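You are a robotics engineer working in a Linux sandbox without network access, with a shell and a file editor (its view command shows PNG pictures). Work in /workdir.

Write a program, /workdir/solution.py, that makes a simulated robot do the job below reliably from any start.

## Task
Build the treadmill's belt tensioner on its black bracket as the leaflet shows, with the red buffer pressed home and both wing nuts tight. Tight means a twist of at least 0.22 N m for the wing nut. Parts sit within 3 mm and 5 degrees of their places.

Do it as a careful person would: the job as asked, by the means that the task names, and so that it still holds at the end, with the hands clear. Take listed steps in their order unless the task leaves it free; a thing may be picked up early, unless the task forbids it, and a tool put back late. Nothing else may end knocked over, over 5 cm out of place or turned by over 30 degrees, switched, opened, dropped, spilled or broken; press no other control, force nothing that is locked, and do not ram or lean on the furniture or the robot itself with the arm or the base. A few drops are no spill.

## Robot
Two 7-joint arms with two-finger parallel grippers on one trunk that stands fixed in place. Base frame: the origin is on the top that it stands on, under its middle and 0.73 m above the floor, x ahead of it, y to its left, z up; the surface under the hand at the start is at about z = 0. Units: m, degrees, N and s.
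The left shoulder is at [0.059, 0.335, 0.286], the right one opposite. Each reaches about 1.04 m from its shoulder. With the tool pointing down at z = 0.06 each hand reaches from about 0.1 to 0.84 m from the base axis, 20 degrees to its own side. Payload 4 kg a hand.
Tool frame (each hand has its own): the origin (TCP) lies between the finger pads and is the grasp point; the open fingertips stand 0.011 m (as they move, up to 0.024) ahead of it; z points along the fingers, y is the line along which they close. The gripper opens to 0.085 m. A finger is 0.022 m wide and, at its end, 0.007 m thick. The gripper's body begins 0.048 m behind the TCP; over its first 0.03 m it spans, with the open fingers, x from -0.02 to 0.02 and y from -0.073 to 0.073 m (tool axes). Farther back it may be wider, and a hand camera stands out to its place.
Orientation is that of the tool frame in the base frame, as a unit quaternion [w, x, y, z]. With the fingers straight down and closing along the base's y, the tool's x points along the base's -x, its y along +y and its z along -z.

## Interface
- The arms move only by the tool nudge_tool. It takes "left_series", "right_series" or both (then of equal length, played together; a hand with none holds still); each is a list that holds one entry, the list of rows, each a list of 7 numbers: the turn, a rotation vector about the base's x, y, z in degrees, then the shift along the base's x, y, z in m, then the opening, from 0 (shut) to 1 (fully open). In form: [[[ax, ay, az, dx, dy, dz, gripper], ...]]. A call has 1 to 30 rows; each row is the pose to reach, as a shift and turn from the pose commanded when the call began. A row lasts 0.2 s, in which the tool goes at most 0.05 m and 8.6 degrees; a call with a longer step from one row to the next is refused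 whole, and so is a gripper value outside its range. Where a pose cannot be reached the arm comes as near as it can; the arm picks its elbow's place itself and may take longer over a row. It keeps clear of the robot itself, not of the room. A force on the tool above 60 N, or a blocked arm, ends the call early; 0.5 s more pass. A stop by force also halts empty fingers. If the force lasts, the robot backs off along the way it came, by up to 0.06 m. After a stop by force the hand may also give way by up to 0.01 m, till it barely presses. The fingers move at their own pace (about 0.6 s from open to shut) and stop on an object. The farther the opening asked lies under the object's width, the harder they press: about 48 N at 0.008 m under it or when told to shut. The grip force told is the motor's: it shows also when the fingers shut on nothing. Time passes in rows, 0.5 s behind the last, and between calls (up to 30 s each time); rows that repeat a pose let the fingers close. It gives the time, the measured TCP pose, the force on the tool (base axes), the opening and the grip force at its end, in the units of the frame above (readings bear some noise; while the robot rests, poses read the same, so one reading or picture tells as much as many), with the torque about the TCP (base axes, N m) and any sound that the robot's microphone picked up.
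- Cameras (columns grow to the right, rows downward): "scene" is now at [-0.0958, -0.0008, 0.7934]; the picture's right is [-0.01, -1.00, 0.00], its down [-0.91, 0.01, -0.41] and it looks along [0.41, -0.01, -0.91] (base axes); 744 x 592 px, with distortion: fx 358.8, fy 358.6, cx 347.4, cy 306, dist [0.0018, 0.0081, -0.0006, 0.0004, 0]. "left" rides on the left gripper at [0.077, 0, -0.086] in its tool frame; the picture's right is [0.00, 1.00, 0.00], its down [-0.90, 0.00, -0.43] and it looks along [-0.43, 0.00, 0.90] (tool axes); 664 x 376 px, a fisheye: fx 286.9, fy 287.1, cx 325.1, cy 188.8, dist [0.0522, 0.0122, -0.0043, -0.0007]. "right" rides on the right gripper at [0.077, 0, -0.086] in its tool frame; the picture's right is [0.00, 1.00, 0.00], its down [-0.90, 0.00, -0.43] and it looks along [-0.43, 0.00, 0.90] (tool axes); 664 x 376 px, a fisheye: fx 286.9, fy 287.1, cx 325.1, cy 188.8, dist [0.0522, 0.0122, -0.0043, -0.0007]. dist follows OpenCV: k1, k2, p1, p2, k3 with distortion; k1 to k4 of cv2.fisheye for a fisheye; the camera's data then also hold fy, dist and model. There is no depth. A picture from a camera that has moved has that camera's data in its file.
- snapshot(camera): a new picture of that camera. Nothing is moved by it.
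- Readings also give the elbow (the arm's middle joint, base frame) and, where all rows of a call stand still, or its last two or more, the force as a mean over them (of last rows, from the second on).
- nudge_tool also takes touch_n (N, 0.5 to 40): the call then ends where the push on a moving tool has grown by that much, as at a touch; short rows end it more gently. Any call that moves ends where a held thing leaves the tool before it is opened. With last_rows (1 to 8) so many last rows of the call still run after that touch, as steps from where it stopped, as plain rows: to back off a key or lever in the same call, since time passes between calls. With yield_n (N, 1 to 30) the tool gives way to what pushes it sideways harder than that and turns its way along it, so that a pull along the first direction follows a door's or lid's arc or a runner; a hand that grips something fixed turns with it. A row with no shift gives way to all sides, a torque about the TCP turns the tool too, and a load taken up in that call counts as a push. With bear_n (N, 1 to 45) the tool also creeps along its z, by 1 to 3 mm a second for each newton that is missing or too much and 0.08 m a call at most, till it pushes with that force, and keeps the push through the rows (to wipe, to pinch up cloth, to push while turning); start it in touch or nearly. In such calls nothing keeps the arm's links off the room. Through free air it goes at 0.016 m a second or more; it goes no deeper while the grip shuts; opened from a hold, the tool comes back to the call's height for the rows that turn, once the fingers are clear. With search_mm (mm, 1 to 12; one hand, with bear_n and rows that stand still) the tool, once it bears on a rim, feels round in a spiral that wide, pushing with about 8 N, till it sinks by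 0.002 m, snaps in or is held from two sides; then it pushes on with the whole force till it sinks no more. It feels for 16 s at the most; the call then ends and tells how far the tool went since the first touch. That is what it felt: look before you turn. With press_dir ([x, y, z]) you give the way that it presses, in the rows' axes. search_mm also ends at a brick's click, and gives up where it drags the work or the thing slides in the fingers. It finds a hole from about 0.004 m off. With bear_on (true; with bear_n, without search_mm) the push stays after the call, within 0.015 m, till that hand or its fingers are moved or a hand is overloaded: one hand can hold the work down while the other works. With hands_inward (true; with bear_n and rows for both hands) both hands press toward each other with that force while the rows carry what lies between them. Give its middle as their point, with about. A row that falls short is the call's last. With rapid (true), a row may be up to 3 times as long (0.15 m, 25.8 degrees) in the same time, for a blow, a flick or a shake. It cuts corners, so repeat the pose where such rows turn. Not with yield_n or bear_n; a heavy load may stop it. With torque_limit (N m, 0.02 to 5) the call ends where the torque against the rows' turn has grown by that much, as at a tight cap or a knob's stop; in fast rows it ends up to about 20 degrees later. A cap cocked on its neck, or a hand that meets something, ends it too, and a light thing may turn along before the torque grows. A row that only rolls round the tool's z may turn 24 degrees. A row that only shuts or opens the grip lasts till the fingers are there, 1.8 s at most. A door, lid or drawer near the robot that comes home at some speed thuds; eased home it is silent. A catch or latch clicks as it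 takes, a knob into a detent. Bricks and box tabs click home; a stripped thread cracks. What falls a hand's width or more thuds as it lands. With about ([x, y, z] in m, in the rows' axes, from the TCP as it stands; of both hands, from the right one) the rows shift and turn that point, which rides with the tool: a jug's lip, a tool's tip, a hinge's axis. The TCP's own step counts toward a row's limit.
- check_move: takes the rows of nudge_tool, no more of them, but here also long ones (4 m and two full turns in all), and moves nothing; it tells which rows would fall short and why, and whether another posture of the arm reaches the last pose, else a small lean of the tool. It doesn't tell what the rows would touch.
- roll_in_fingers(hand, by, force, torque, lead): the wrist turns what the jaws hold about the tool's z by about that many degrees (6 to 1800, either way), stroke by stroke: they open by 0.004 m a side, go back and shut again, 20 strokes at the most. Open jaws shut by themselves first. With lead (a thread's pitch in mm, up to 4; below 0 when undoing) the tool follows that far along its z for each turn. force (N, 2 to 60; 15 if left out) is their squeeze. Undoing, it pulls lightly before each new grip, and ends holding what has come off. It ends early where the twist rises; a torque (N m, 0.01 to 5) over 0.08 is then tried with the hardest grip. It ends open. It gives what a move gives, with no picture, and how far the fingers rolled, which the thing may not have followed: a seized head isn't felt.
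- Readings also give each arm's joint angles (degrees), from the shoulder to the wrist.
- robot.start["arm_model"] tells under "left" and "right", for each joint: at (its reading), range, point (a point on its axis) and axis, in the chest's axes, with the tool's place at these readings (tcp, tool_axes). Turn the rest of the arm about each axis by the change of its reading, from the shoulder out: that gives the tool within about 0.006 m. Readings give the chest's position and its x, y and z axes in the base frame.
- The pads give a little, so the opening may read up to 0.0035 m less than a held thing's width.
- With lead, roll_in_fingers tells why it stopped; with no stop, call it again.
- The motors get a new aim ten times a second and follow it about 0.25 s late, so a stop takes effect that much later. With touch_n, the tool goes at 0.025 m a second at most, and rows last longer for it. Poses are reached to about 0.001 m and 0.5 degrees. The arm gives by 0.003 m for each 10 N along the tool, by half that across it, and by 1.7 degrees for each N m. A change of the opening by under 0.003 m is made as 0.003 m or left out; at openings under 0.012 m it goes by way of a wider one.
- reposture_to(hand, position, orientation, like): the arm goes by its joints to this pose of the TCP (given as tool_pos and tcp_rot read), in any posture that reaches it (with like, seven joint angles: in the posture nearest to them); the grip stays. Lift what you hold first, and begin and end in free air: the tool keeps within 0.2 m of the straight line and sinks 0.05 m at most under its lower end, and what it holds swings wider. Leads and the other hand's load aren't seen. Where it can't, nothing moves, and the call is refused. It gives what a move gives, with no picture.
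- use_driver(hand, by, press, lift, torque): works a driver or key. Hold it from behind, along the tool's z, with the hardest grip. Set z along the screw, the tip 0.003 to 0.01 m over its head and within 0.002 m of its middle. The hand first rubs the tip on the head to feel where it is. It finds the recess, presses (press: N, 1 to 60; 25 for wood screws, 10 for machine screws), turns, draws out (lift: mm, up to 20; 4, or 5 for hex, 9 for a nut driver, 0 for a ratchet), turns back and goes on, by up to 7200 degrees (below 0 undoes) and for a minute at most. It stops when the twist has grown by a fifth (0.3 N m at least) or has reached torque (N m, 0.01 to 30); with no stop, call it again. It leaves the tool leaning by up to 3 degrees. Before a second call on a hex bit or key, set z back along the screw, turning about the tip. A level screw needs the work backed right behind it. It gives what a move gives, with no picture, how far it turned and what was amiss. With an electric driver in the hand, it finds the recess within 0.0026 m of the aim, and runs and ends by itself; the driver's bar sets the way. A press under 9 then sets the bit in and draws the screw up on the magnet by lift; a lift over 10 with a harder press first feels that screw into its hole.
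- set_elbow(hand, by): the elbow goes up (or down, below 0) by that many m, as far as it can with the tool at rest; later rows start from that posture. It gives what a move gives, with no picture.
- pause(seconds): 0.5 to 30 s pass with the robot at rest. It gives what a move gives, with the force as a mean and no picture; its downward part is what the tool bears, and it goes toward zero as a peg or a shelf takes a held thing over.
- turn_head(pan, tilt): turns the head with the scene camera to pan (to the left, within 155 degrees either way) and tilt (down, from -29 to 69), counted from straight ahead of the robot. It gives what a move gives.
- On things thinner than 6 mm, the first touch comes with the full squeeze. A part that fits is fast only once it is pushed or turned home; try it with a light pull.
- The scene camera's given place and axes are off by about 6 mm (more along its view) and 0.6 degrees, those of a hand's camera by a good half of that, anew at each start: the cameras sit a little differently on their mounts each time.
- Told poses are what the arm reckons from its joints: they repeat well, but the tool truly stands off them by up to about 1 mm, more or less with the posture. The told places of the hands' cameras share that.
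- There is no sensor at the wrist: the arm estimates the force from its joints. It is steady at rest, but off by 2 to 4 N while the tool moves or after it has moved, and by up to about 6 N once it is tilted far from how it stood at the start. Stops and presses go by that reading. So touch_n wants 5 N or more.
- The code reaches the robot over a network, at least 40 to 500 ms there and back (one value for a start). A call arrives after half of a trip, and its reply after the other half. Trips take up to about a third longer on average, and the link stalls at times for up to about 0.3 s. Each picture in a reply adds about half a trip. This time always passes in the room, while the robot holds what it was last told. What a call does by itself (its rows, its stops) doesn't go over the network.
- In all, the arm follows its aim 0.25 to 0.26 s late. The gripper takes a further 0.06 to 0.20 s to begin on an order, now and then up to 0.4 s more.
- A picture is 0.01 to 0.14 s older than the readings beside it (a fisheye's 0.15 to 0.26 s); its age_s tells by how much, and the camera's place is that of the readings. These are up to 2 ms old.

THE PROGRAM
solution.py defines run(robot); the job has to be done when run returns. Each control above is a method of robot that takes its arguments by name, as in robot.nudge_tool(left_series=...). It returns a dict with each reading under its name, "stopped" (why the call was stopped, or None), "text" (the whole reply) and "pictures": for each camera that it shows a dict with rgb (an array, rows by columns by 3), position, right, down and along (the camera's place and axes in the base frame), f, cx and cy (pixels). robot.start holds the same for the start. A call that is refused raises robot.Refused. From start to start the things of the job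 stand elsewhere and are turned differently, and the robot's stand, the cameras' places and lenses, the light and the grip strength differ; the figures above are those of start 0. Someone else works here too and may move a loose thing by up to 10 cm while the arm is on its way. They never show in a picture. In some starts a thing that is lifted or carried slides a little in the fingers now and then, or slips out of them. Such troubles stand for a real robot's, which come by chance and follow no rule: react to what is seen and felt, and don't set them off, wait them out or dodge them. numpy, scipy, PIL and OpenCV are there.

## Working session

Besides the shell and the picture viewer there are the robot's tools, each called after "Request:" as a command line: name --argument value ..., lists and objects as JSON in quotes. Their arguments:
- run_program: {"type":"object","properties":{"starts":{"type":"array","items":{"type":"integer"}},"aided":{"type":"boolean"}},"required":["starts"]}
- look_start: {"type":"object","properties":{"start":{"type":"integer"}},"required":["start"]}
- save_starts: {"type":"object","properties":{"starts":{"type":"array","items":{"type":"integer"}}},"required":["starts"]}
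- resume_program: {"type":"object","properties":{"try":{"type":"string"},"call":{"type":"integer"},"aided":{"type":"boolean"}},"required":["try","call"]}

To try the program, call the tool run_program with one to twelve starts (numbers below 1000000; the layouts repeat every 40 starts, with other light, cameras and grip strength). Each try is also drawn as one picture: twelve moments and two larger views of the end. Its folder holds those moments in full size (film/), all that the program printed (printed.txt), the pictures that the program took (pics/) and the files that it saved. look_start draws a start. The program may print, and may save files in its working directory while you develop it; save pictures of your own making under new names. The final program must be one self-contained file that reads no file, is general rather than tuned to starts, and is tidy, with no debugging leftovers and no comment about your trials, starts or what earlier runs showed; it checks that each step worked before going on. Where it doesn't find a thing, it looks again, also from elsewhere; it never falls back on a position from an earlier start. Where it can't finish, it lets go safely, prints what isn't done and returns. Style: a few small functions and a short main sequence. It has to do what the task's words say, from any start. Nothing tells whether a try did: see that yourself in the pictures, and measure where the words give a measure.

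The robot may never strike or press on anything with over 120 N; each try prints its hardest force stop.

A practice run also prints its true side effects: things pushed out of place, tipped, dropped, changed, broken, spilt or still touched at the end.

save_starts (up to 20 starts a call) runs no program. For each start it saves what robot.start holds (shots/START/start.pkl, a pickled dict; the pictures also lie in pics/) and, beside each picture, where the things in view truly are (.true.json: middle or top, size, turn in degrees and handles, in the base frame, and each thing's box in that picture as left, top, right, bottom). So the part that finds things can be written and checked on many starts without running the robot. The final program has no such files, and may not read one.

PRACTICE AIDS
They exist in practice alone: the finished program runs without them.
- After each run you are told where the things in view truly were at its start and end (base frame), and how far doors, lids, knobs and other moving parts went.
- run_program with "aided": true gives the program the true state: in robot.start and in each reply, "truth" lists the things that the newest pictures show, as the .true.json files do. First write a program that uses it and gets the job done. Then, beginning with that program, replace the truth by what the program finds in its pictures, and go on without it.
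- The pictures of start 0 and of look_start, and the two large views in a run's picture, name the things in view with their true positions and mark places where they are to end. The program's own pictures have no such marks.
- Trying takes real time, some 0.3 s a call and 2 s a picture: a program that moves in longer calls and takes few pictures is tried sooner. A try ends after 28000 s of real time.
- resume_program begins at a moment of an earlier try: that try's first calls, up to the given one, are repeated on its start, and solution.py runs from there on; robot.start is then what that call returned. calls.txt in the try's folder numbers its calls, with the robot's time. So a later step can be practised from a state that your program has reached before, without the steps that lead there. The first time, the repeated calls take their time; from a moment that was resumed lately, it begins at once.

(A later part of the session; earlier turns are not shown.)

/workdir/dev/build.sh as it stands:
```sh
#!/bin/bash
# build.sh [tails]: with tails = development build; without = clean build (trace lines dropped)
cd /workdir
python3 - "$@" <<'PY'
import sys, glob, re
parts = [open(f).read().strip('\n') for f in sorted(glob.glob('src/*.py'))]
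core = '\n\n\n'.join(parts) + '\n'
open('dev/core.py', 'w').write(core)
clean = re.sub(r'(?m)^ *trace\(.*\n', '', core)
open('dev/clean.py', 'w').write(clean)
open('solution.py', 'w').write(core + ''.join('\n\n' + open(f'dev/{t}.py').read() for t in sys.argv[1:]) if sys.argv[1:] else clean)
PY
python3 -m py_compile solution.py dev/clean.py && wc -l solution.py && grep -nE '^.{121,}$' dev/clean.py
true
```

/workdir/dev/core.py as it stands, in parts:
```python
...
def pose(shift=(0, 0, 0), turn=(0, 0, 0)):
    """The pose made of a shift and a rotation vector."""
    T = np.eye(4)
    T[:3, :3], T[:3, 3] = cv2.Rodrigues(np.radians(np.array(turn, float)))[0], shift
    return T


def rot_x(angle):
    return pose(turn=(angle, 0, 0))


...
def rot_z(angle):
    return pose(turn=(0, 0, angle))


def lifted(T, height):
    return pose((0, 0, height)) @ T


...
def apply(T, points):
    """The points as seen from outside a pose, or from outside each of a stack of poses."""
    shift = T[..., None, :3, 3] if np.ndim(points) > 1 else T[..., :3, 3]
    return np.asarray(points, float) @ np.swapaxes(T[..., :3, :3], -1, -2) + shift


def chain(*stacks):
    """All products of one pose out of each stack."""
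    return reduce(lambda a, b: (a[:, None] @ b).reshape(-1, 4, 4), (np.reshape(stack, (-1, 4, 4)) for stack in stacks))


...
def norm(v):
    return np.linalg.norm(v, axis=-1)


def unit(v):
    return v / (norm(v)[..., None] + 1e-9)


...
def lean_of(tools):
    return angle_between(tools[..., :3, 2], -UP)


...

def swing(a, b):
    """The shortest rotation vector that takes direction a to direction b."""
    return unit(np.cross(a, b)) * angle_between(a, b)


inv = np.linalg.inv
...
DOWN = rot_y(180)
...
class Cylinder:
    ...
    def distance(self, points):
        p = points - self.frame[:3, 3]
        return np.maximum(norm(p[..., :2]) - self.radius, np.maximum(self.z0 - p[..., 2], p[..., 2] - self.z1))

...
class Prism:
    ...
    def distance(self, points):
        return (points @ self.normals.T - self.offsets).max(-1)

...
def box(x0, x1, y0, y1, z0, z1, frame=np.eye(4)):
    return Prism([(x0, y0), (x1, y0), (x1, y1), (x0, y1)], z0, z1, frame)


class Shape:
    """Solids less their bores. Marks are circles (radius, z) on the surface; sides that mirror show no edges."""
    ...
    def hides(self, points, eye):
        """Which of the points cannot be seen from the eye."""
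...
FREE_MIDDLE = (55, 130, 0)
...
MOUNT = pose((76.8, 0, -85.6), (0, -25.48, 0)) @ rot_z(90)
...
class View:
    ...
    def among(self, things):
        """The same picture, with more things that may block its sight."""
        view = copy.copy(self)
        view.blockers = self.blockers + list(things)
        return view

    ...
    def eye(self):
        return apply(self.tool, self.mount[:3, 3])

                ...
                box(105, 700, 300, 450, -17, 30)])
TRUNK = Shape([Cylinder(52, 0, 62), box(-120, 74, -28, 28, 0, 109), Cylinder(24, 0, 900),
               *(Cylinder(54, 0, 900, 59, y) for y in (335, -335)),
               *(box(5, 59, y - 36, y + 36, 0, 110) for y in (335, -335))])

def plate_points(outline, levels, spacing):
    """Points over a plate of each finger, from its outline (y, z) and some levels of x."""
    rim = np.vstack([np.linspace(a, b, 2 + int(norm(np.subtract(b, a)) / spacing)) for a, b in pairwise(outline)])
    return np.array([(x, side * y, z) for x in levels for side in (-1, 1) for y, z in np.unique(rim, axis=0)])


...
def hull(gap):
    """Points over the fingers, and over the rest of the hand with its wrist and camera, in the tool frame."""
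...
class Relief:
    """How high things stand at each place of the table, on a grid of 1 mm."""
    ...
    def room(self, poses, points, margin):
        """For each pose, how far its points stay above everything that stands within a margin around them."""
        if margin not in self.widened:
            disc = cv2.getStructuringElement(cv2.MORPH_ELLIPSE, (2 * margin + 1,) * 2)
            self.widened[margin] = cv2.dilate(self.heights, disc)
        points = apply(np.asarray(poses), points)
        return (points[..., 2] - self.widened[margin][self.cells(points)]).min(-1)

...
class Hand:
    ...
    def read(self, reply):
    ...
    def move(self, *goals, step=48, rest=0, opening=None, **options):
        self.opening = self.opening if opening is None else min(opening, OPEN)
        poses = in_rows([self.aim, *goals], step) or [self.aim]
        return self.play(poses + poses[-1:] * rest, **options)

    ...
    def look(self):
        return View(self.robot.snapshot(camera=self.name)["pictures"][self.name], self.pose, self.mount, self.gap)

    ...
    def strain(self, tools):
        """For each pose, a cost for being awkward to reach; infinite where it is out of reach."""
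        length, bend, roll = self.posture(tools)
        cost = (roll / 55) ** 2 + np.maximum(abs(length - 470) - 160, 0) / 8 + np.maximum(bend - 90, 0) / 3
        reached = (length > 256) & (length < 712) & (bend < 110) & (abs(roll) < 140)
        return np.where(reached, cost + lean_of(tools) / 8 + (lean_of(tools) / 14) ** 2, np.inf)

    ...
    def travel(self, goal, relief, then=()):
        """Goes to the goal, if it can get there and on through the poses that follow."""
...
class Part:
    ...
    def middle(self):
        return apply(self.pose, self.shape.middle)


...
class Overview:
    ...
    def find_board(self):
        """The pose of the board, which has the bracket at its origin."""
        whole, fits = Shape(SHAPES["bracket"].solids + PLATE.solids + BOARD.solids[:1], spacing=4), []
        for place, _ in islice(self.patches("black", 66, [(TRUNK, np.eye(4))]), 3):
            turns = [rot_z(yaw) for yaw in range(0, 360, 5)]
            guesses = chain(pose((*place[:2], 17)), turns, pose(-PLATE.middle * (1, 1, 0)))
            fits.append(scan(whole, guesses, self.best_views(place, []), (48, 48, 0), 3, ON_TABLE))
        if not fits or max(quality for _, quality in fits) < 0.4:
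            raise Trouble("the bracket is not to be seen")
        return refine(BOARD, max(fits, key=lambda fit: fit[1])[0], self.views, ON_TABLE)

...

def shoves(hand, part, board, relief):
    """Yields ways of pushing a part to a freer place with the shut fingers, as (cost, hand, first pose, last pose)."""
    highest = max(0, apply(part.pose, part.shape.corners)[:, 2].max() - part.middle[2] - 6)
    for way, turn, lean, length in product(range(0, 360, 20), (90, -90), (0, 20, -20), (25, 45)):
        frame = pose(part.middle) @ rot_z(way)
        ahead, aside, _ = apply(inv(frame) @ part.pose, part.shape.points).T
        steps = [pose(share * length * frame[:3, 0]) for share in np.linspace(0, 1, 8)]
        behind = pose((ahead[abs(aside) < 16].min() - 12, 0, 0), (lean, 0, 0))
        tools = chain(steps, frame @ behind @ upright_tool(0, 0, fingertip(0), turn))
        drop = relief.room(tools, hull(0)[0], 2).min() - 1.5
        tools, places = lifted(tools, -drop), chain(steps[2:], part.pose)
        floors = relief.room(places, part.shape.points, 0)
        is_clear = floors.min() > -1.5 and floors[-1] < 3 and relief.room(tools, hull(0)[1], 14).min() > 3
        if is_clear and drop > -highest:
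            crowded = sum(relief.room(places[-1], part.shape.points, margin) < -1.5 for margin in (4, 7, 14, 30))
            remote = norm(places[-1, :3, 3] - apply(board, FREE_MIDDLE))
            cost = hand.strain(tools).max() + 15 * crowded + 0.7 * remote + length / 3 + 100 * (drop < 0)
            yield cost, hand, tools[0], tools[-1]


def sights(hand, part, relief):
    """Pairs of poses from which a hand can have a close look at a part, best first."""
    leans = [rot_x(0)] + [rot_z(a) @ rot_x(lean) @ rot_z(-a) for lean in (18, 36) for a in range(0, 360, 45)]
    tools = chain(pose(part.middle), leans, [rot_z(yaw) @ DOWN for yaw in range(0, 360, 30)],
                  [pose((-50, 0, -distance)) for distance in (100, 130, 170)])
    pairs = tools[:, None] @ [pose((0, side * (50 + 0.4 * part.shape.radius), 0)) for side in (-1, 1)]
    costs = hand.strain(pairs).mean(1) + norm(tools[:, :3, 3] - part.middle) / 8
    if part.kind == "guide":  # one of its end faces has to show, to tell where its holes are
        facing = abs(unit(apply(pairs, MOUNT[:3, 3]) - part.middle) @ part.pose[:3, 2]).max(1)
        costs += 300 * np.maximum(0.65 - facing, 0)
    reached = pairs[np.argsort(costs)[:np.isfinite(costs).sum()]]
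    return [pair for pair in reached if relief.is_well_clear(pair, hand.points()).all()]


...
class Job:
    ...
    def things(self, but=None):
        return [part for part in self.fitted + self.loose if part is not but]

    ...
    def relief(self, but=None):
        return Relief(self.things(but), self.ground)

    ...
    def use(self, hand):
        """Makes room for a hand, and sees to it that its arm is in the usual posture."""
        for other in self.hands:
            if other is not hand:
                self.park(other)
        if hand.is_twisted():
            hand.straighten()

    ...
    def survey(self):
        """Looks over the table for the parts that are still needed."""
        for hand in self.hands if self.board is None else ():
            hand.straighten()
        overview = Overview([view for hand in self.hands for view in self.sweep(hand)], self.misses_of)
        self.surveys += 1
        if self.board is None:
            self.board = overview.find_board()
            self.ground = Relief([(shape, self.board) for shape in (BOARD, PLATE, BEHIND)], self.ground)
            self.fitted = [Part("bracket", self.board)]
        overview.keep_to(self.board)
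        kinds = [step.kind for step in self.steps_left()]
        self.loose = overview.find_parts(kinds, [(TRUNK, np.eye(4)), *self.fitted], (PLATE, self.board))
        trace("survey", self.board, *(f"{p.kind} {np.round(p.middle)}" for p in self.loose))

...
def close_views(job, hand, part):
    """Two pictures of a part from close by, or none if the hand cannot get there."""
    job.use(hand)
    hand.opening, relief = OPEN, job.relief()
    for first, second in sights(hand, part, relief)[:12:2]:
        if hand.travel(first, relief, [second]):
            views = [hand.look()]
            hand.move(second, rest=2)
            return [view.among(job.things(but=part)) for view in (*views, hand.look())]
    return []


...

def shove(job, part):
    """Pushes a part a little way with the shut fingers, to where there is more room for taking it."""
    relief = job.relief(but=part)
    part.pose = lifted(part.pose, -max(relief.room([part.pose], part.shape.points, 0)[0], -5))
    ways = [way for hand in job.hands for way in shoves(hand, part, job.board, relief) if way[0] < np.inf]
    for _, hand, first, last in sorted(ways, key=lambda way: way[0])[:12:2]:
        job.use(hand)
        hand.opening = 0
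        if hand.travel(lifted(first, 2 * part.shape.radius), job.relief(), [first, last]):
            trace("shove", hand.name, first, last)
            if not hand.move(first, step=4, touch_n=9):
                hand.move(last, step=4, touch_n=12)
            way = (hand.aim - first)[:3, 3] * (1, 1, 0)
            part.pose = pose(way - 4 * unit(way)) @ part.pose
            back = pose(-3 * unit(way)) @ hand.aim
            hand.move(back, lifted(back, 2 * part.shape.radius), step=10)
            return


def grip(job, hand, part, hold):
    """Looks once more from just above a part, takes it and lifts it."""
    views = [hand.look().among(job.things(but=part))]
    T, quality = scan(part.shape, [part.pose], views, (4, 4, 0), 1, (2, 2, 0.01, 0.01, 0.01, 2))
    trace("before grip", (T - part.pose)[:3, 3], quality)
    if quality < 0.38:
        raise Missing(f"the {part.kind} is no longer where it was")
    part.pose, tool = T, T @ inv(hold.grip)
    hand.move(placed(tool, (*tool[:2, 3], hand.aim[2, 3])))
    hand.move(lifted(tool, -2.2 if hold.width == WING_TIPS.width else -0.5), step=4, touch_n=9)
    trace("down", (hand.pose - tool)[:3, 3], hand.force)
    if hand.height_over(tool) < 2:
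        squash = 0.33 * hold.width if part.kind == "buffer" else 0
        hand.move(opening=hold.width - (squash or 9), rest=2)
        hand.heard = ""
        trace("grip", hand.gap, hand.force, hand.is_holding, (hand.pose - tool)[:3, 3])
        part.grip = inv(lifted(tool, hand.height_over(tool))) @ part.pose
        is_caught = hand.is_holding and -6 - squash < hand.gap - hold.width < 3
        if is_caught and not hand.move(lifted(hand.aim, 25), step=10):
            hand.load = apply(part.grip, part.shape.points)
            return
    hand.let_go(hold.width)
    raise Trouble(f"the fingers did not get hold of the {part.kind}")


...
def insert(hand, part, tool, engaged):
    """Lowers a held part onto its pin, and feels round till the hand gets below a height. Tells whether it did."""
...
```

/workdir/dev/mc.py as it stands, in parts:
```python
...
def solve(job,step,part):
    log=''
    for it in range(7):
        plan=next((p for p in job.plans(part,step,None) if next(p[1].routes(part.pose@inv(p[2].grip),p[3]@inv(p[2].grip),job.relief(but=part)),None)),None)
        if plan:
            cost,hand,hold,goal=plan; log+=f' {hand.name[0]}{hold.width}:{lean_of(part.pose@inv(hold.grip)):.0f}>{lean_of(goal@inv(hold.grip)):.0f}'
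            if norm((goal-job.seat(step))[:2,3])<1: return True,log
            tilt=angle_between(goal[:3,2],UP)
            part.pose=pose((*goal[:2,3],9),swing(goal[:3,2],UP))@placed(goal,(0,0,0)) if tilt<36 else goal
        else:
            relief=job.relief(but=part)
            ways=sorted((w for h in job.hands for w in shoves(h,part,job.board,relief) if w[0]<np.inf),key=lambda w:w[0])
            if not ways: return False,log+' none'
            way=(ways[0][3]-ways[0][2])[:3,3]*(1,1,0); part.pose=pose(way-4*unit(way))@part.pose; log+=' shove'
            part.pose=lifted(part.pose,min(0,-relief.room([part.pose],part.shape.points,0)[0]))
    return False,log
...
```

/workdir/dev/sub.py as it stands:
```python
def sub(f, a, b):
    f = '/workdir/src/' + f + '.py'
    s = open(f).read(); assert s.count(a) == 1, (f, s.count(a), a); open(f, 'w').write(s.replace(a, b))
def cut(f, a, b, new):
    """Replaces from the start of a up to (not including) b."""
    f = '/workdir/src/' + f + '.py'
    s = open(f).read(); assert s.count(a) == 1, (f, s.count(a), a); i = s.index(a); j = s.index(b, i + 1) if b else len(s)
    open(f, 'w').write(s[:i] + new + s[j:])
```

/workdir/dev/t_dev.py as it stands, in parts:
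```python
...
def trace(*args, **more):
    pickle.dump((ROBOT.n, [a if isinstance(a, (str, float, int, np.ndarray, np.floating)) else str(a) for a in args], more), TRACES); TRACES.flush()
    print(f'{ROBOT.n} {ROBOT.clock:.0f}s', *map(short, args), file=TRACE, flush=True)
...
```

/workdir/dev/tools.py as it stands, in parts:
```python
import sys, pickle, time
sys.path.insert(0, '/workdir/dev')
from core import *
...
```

View /tmp/s.png

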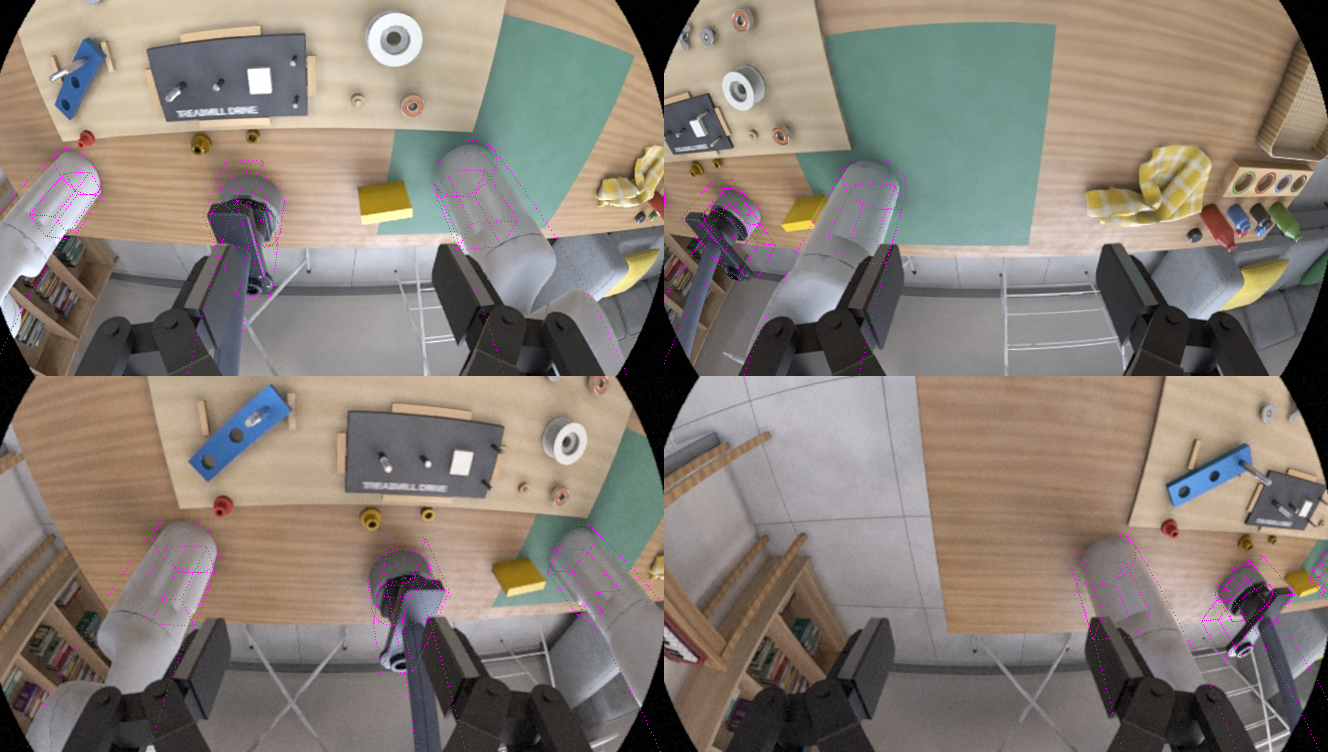

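```bash
cd /workdir && export OMP_NUM_THREADS=1; cp dev/core.py /tmp/core_before.py; cat > /tmp/p.py <<'EOF'
import sys; sys.path.insert(0,'/workdir/dev')
from sub import *
cut('f_room','TRUNK = Shape(','def plate_points','''TRUNK = Shape([Cylinder(50, 0, 62), box(-120, 36, -28, 28, 0, 109), Cylinder(24, 0, 900),
               *(Cylinder(50, 0, 900, 59, y) for y in (335, -335)),
               *(box(5, 59, y - 36, y + 36, 0, 110) for y in (335, -335))])
LEDGE = Shape([box(36, 74, -28, 28, 88, 109)])  # stands out from the trunk
ROBOT_ITSELF = [(TRUNK, np.eye(4)), (LEDGE, np.eye(4))]


''')
sub('h_find','[(TRUNK, np.eye(4))]','ROBOT_ITSELF')
sub('j_table','[(TRUNK, np.eye(4)), *self.fitted]','ROBOT_ITSELF + self.fitted')
sub('j_table','return Relief(self.things(but), self.ground)','return Relief([(LEDGE, np.eye(4)), *self.things(but)], self.ground)')
sub('a_geom','''def swing(a, b):''','''def leans(*angles):
    """No lean at all, and leans by these angles to eight sides."""
    return [rot_x(0)] + [rot_z(side) @ rot_x(angle) @ rot_z(-side) for angle in angles for side in range(0, 360, 45)]


def swing(a, b):''')
cut('i_plan','def shoves(','    pairs = tools[:, None]','''def stances(height):
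    """Poses of the shut hand for pushing a thing of some height along x from the origin, and a cost for each."""
    poses, costs = [], []
    for tool in chain(leans(20, 35, 50), [rot_z(yaw) @ DOWN for yaw in range(0, 360, 90)]):
        points = apply(tool, np.vstack(hull(0)))
        floor = points[:, 2].min()
        tip, low = (points[points[:, 2] < floor + level] for level in (min(height, 10), height))
        for aside in (0, -4, 4):
            poses.append(pose((-4 - low[:, 0].max(), aside - tip[:, 1].mean(), -floor)) @ tool)
            costs.append(5 * abs(aside) + 5 * (low[:, 0].max() - tip[:, 0].max()) + 15 * (abs(tool[0, 1]) < 0.5))
    return np.array(poses), np.array(costs)


def shove_ways(part, board, relief):
    """Yields the ways along which a part can slide, as (cost, frame with x along the way, steps)."""
    for way, length in product(range(0, 360, 20), (25, 45)):
        frame = pose(part.middle) @ rot_z(way)
        steps = [pose(share * length * frame[:3, 0]) for share in np.linspace(0, 1, 7)]
        places = chain(steps[2:], part.pose)
        floors = relief.room(places, part.shape.points, 0)
        if floors.min() > -1.5 and floors[-1] < 3:
            crowded = sum(relief.room(places[-1], part.shape.points, margin) < -1.5 for margin in (4, 7, 14, 30))
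            yield 15 * crowded + 0.7 * norm(places[-1, :3, 3] - apply(board, FREE_MIDDLE)) + length / 3, frame, steps


def shoves(hands, part, board, relief):
    """Yields ways of pushing a part to a freer place with the shut fingers, as (cost, hand, first pose, last pose)."""
    levels, (fingers, body) = apply(part.pose, part.shape.corners)[:, 2], hull(0)
    poses, extras = stances(np.ptp(levels) - 1.5)
    for cost, frame, steps in shove_ways(part, board, relief):
        ahead, aside, _ = apply(inv(frame) @ part.pose, part.shape.points).T
        tools = chain(steps, frame, pose((ahead[abs(aside) < 16].min(), 0, 0)), poses).reshape(len(steps), -1, 4, 4)
        drops = relief.room(tools, fingers, 2).min(0) - 1.5
        tools[..., 2, 3] -= drops
        is_clear = ((drops > min(0, part.middle[2] + 6 - levels.max())) & (relief.room(tools[::2], body, 14).min(0) > 3)
                    & (LEDGE.distance(apply(tools[::3], np.vstack(hull(0)))).min((0, 2)) > 10))
        for hand in hands:
            costs = np.where(is_clear, cost + extras + hand.strain(tools[::6]).max(0) + 100 * (drops < 0), np.inf)
            yield from ((costs[k], hand, *tools[::6, k]) for k in np.argsort(costs)[:3] if costs[k] < np.inf)


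def sights(hand, part, relief):
    """Pairs of poses from which a hand can have a close look at a part, best first."""
    tools = chain(pose(part.middle), leans(18, 36), [rot_z(yaw) @ DOWN for yaw in range(0, 360, 30)],
                  [pose((-50, 0, -distance)) for distance in (100, 130, 170)])
''')
sub('i_plan','''    costs = hand.strain(pairs).mean(1) + norm(tools[:, :3, 3] - part.middle) / 8
    if part.kind == "guide":  # one of its end faces has to show, to tell where its holes are
        facing = abs(unit(apply(pairs, MOUNT[:3, 3]) - part.middle) @ part.pose[:3, 2]).max(1)
''','''    eyes = apply(pairs, MOUNT[:3, 3])
    hidden = sum(shape.hides(eyes.reshape(-1, 3), part.middle).reshape(-1, 2).sum(1) for shape in (TRUNK, LEDGE))
    costs = hand.strain(pairs).mean(1) + norm(tools[:, :3, 3] - part.middle) / 8 + 50 * hidden
    if part.kind == "guide":  # one of its end faces has to show, to tell where its holes are
        facing = abs(unit(eyes - part.middle) @ part.pose[:3, 2]).max(1)
''')
sub('k_take','return [view.among(job.things(but=part)) for view in (*views, hand.look())]','return [view.among(ROBOT_ITSELF + job.things(but=part)) for view in (*views, hand.look())]')
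cut('k_take','def shove(job','def grip(','''def shove(job, part):
    """Pushes a part a little way with the shut fingers, to where there is more room for taking it."""
    below, relief = Relief(job.things(but=part), job.ground), job.relief()
    part.pose = lifted(part.pose, -max(below.room([part.pose], part.shape.points, 0)[0], -5))
    drawn_back = pose((0, 0, -70))
    ways = sorted(shoves(job.hands, part, job.board, below), key=lambda way: way[0])
    ways = [way for way in ways if relief.room(way[2:] @ drawn_back, np.vstack(hull(0)), 7).min() > 3]
    for _, hand, first, last in ways[:40:5]:
        job.use(hand)
        hand.opening = 0
        if hand.travel(first @ drawn_back, relief, [first, last, last @ drawn_back]):
            trace("shove", hand.name, first, last, lean_of(first))
            if not hand.move(first, step=4, touch_n=9):
                hand.move(last, step=4, touch_n=12)
            along = unit((last - first)[:3, 3])
            part.pose = pose(along * max(0, along @ (hand.aim - first)[:3, 3] - 4)) @ part.pose
            back = pose(-3 * along) @ hand.aim
            hand.move(back, back @ drawn_back, step=10)
            return


''')
EOF
python3 /tmp/p.py; dev/build.sh t_log t_dev; python3 - <<'EOF'
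s=open('/workdir/dev/mc.py').read()
a=s.index("            relief=job.relief(but=part)\n            ways="); b=s.index("            if not ways")
s=s[:a]+'''            relief=Relief(job.things(but=part),job.ground); full=job.relief()
            ways=[w for w in sorted(shoves(job.hands,part,job.board,relief),key=lambda w:w[0]) if full.room(w[2:]@pose((0,0,-70)),np.vstack(hull(0)),7).min()>3]
'''+s[b:]
s=s.replace("log+=' shove'","log+=f' s{ways[0][1].name[0]}{lean_of(ways[0][2]):.0f}'")
open('/workdir/dev/mc.py','w').write(s)
EOF
(dev/py mm.py 0 45 > /tmp/m0 2>&1 & dev/py mm.py 45 90 > /tmp/m1 2>&1; wait); cat /tmp/m0 /tmp/m1 > /tmp/new; grep -c FAIL /tmp/new; grep -E "FAIL| s[lr]" /tmp/new | cut -c1-130
```

```text
1751 solution.py
10
0 ok   spacer tilt 90 gap 0 [ 49. -37.   9.] board [251. 106.]  sl50 sr35 l18:40>36 l18:0>0 11s
2 FAIL washer tilt 0 gap 3 [116. 302.   2.] board [200. 104.]  none 2s
14 ok   bush tilt 113 gap 2 [ 97. 276.  12.] board [251. 105.]  sr35 r30:53>33 r18:0>0 5s
15 ok   spacer tilt 90 gap 1 [40. 48.  9.] board [251.   4.]  sr50 sr35 sl35 l18:18>47 l18:0>0 13s
16 ok   washer tilt 0 gap 10 [ 71. -14.   2.] board [252. -45.]  sl50 l25:20>20 l25:0>0 5s
18 ok   spacer tilt 0 gap 2 [51. 36.  6.] board [251. -45.]  sr50 r18:20>20 l18:0>0 5s
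21 ok   buffer tilt 107 gap 19 [81. 25. 11.] board [251. 105.]  sl35 r26:27>53 l16:0>0 7s
23 ok   pulley tilt 90 gap 3 [ 96. 259.  28.] board [201.  55.]  sr35 r55:36>48 r55:0>0 5s
24 ok   spacer tilt 90 gap 17 [ 72. -20.   9.] board [251.   5.]  sr35 l18:33>33 l18:40>36 r18:0>0 10s
27 ok   bush tilt 90 gap 10 [ 67. -38.  15.] board [251. 104.]  sl35 l18:52>27 r18:0>0 6s
28 FAIL nut tilt 180 gap 2 [50. 46. 10.] board [200.   5.]  sr35 r16:20>20 sr0 sr0 sr0 sr0 sr0 29s
30 ok   washer tilt 0 gap 18 [ 78. -16.   2.] board [250. -46.]  sl50 l25:0>0 4s
32 FAIL buffer tilt 107 gap 21 [ 106. -261.   11.] board [251. -45.]  sl20 sl35 sl35 sr50 sr35 sl35 sl35 17s
35 ok   spacer tilt 90 gap 3 [ 104. -289.    9.] board [251.   5.]  sl35 r18:40>36 l18:0>0 5s
37 ok   buffer tilt 107 gap 21 [77. 38. 11.] board [251. -45.]  sl50 r26:27>53 l16:0>0 6s
39 ok   spacer tilt 90 gap 9 [70.  8.  9.] board [250.   4.]  sr50 sl35 r18:40>36 l18:0>0 8s
40 ok   nut tilt 90 gap 14 [ 26. -73.   8.] board [249. 105.]  sl20 l19:18>18 l39:0>63 l16:0>0 6s
45 ok   washer tilt 0 gap 24 [86.  7.  2.] board [251.   4.]  sr50 r25:10>10 4s
47 ok   bush tilt 90 gap 3 [  76. -269.   15.] board [250. -46.]  sl35 l30:25>25 r30:40>36 l30:0>0 8s
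52 ok   washer tilt 0 gap 0 [62. 13.  2.] board [200.   5.]  sl50 sr50 sl35 l25:20>20 r25:0>0 10s
54 ok   bush tilt 0 gap 14 [77. 17. 11.] board [252. -45.]  sr35 sr35 l18:30>30 l18:0>0 8s
56 FAIL nut tilt 180 gap 18 [ 109. -265.   10.] board [251.   4.]  l16:40>40 sr0 sr0 sr0 sr0 sr0 sr0 28s
57 ok   nut tilt 90 gap 13 [ 67. -32.   8.] board [251. 105.]  sl35 sr20 sl35 l39:0>63 r16:0>0 11s
59 ok   buffer tilt 107 gap 11 [ 69. 261.  11.] board [251. 105.]  sr35 sr35 r26:19>19 l26:47>33 l16:0>0 13s
60 FAIL nut tilt 180 gap 30 [98. 14. 10.] board [251.   4.]  l16:10>10 sr0 sr0 sr0 sr0 sr0 sr0 29s
63 ok   nut tilt 90 gap 6 [ 50. -56.   8.] board [251. 105.]  sl35 r19:12>12 r39:0>63 l16:0>0 6s
64 ok   buffer tilt 180 gap 10 [72.  5. 11.] board [252. -45.]  sr50 r26:30>30 r26:50>40 r26:40>36 l16:0>0 10s
65 ok   bush tilt 113 gap 18 [ 139. -301.   12.] board [251.   5.]  sl35 l30:27>64 l18:0>0 5s
67 ok   buffer tilt 107 gap 9 [ 36. -61.  11.] board [251. 105.]  sl35 sl35 sl35 r26:13>13 r26:37>43 l16:0>0 15s
70 ok   nut tilt 90 gap 22 [ 78. -42.   8.] board [200.   5.]  sl35 sl20 l19:2>2 l39:0>63 r16:0>0 10s
74 FAIL nut tilt 123 gap 29 [  78. -245.    7.] board [250.   4.]  sl50 sl20 sl20 sl20 sl20 sl0 sl0 23s
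76 FAIL nut tilt 180 gap 2 [56. 31. 10.] board [251.   5.]  sr50 sr35 sl20 sl20 sl20 sl20 sl20 20s
77 FAIL buffer tilt 180 gap 10 [100. 276.  11.] board [251. 105.]  r26:20>20 sl20 sl20 sl20 sl20 sl20 sl20 28s
78 ok   nut tilt 90 gap 11 [77.  4.  8.] board [249. 105.]  sr35 sr35 r39:0>0 l39:0>63 l16:0>0 10s
79 ok   washer tilt 0 gap 1 [ 23. -59.   2.] board [250. -46.]  sl50 sl35 sr35 l25:10>10 9s
83 ok   washer tilt 0 gap 9 [130. 329.   2.] board [249. 105.]  sr35 r25:20>20 l25:0>0 4s
84 FAIL nut tilt 123 gap 7 [51. 43.  7.] board [200.   5.]  sr50 sr35 sr35 sl35 sr35 sl35 sr35 20s
85 ok   bush tilt 0 gap 14 [79. -6. 11.] board [249. 105.]  sr50 l18:20>20 r18:0>0 7s
86 ok   washer tilt 0 gap 4 [ 71. 269.   2.] board [201.  55.]  sr50 sr35 sr35 r25:0>0 11s
87 ok   washer tilt 0 gap 14 [54. 54.  2.] board [200.   5.]  sr35 sr35 r25:20>20 r25:0>0 9s
88 FAIL buffer tilt 107 gap 20 [71. 45. 11.] board [251. 305.]  none 3s
```

```bash
cd /workdir; ls; ls src dev bak; wc -l src/*.py solution.py; nproc
```

```text
__pycache__
bak
dev
pics
runs
shots
solution.py
src
start0
bak:
src_ctx10a
src_ctx10b
src_ctx10c
src_ctx11a
src_ctx4
src_ctx5a
src_ctx6a
src_ctx7a
src_ctx8a
src_ctx9a
src_ctx9b

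dev:
004_start0.npy
005_start2.npy
E80.npy
__pycache__
base.py
build.sh
c1.py
cal1.py
cal2.py
cal3.py
cal4.py
cal5.py
clean.py
core.py
data.py
dims.py
dims2.py
dims3.py
e1.py
e10.py
e11.py
e12.py
e13.py
e14.py
e15.py
e16.py
e17.py
e18.py
e19.py
e2.py
e20.py
e21.py
e22.py
e23.py
e24.py
e25.py
e26.py
e27.py
e28.py
e29.py
e3.py
e30.py
e31.py
e32.py
e33.py
e34.py
e35.py
e36.py
e37.py
e38.py
e4.py
e40.py
e41.py
e42.py
e43.py
e44.py
e45.py
e5.py
e50.py
e51.py
e52.py
e53.py
e54.py
e55.py
e56.py
e57.py
e58.py
e59.py
e6.py
e60.py
e61.py
e62.py
e63.py
e7.py
e8.py
e9.py
h1.py
h2.py
h3.py
h4.py
h5.py
h6.py
h7.py
h8.py
ins.sh
lines.npy
lines2.npy
lines3.npy
mc.py
mc2.py
mm.py
p1.py
p2.py
p3.py
p4.py
py
q.py
rd.py
ref.pkl
sheet.py
smoke.py
st.py
sub.py
t_arm.py
t_collect.py
t_dev.py
t_head.py
t_log.py
t_motion.py
t_only.py
t_p.py
t_pin.py
t_probe1.py
t_survey.py
tools.py
tr.sh
truth.py
vis.py

src:
a_geom.py
b_shapes.py
c_parts.py
d_view.py
e_fit.py
f_room.py
g_hand.py
h_find.py
i_plan.py
j_table.py
k_take.py
l_place.py
m_fasten.py
n_main.py
   110 src/a_geom.py
   133 src/b_shapes.py
    26 src/c_parts.py
   106 src/d_view.py
    90 src/e_fit.py
    78 src/f_room.py
   176 src/g_hand.py
   191 src/h_find.py
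   193 src/i_plan.py
   112 src/j_table.py
   110 src/k_take.py
   133 src/l_place.py
   149 src/m_fasten.py
    60 src/n_main.py
  1751 solution.py
  3418 total
2
```

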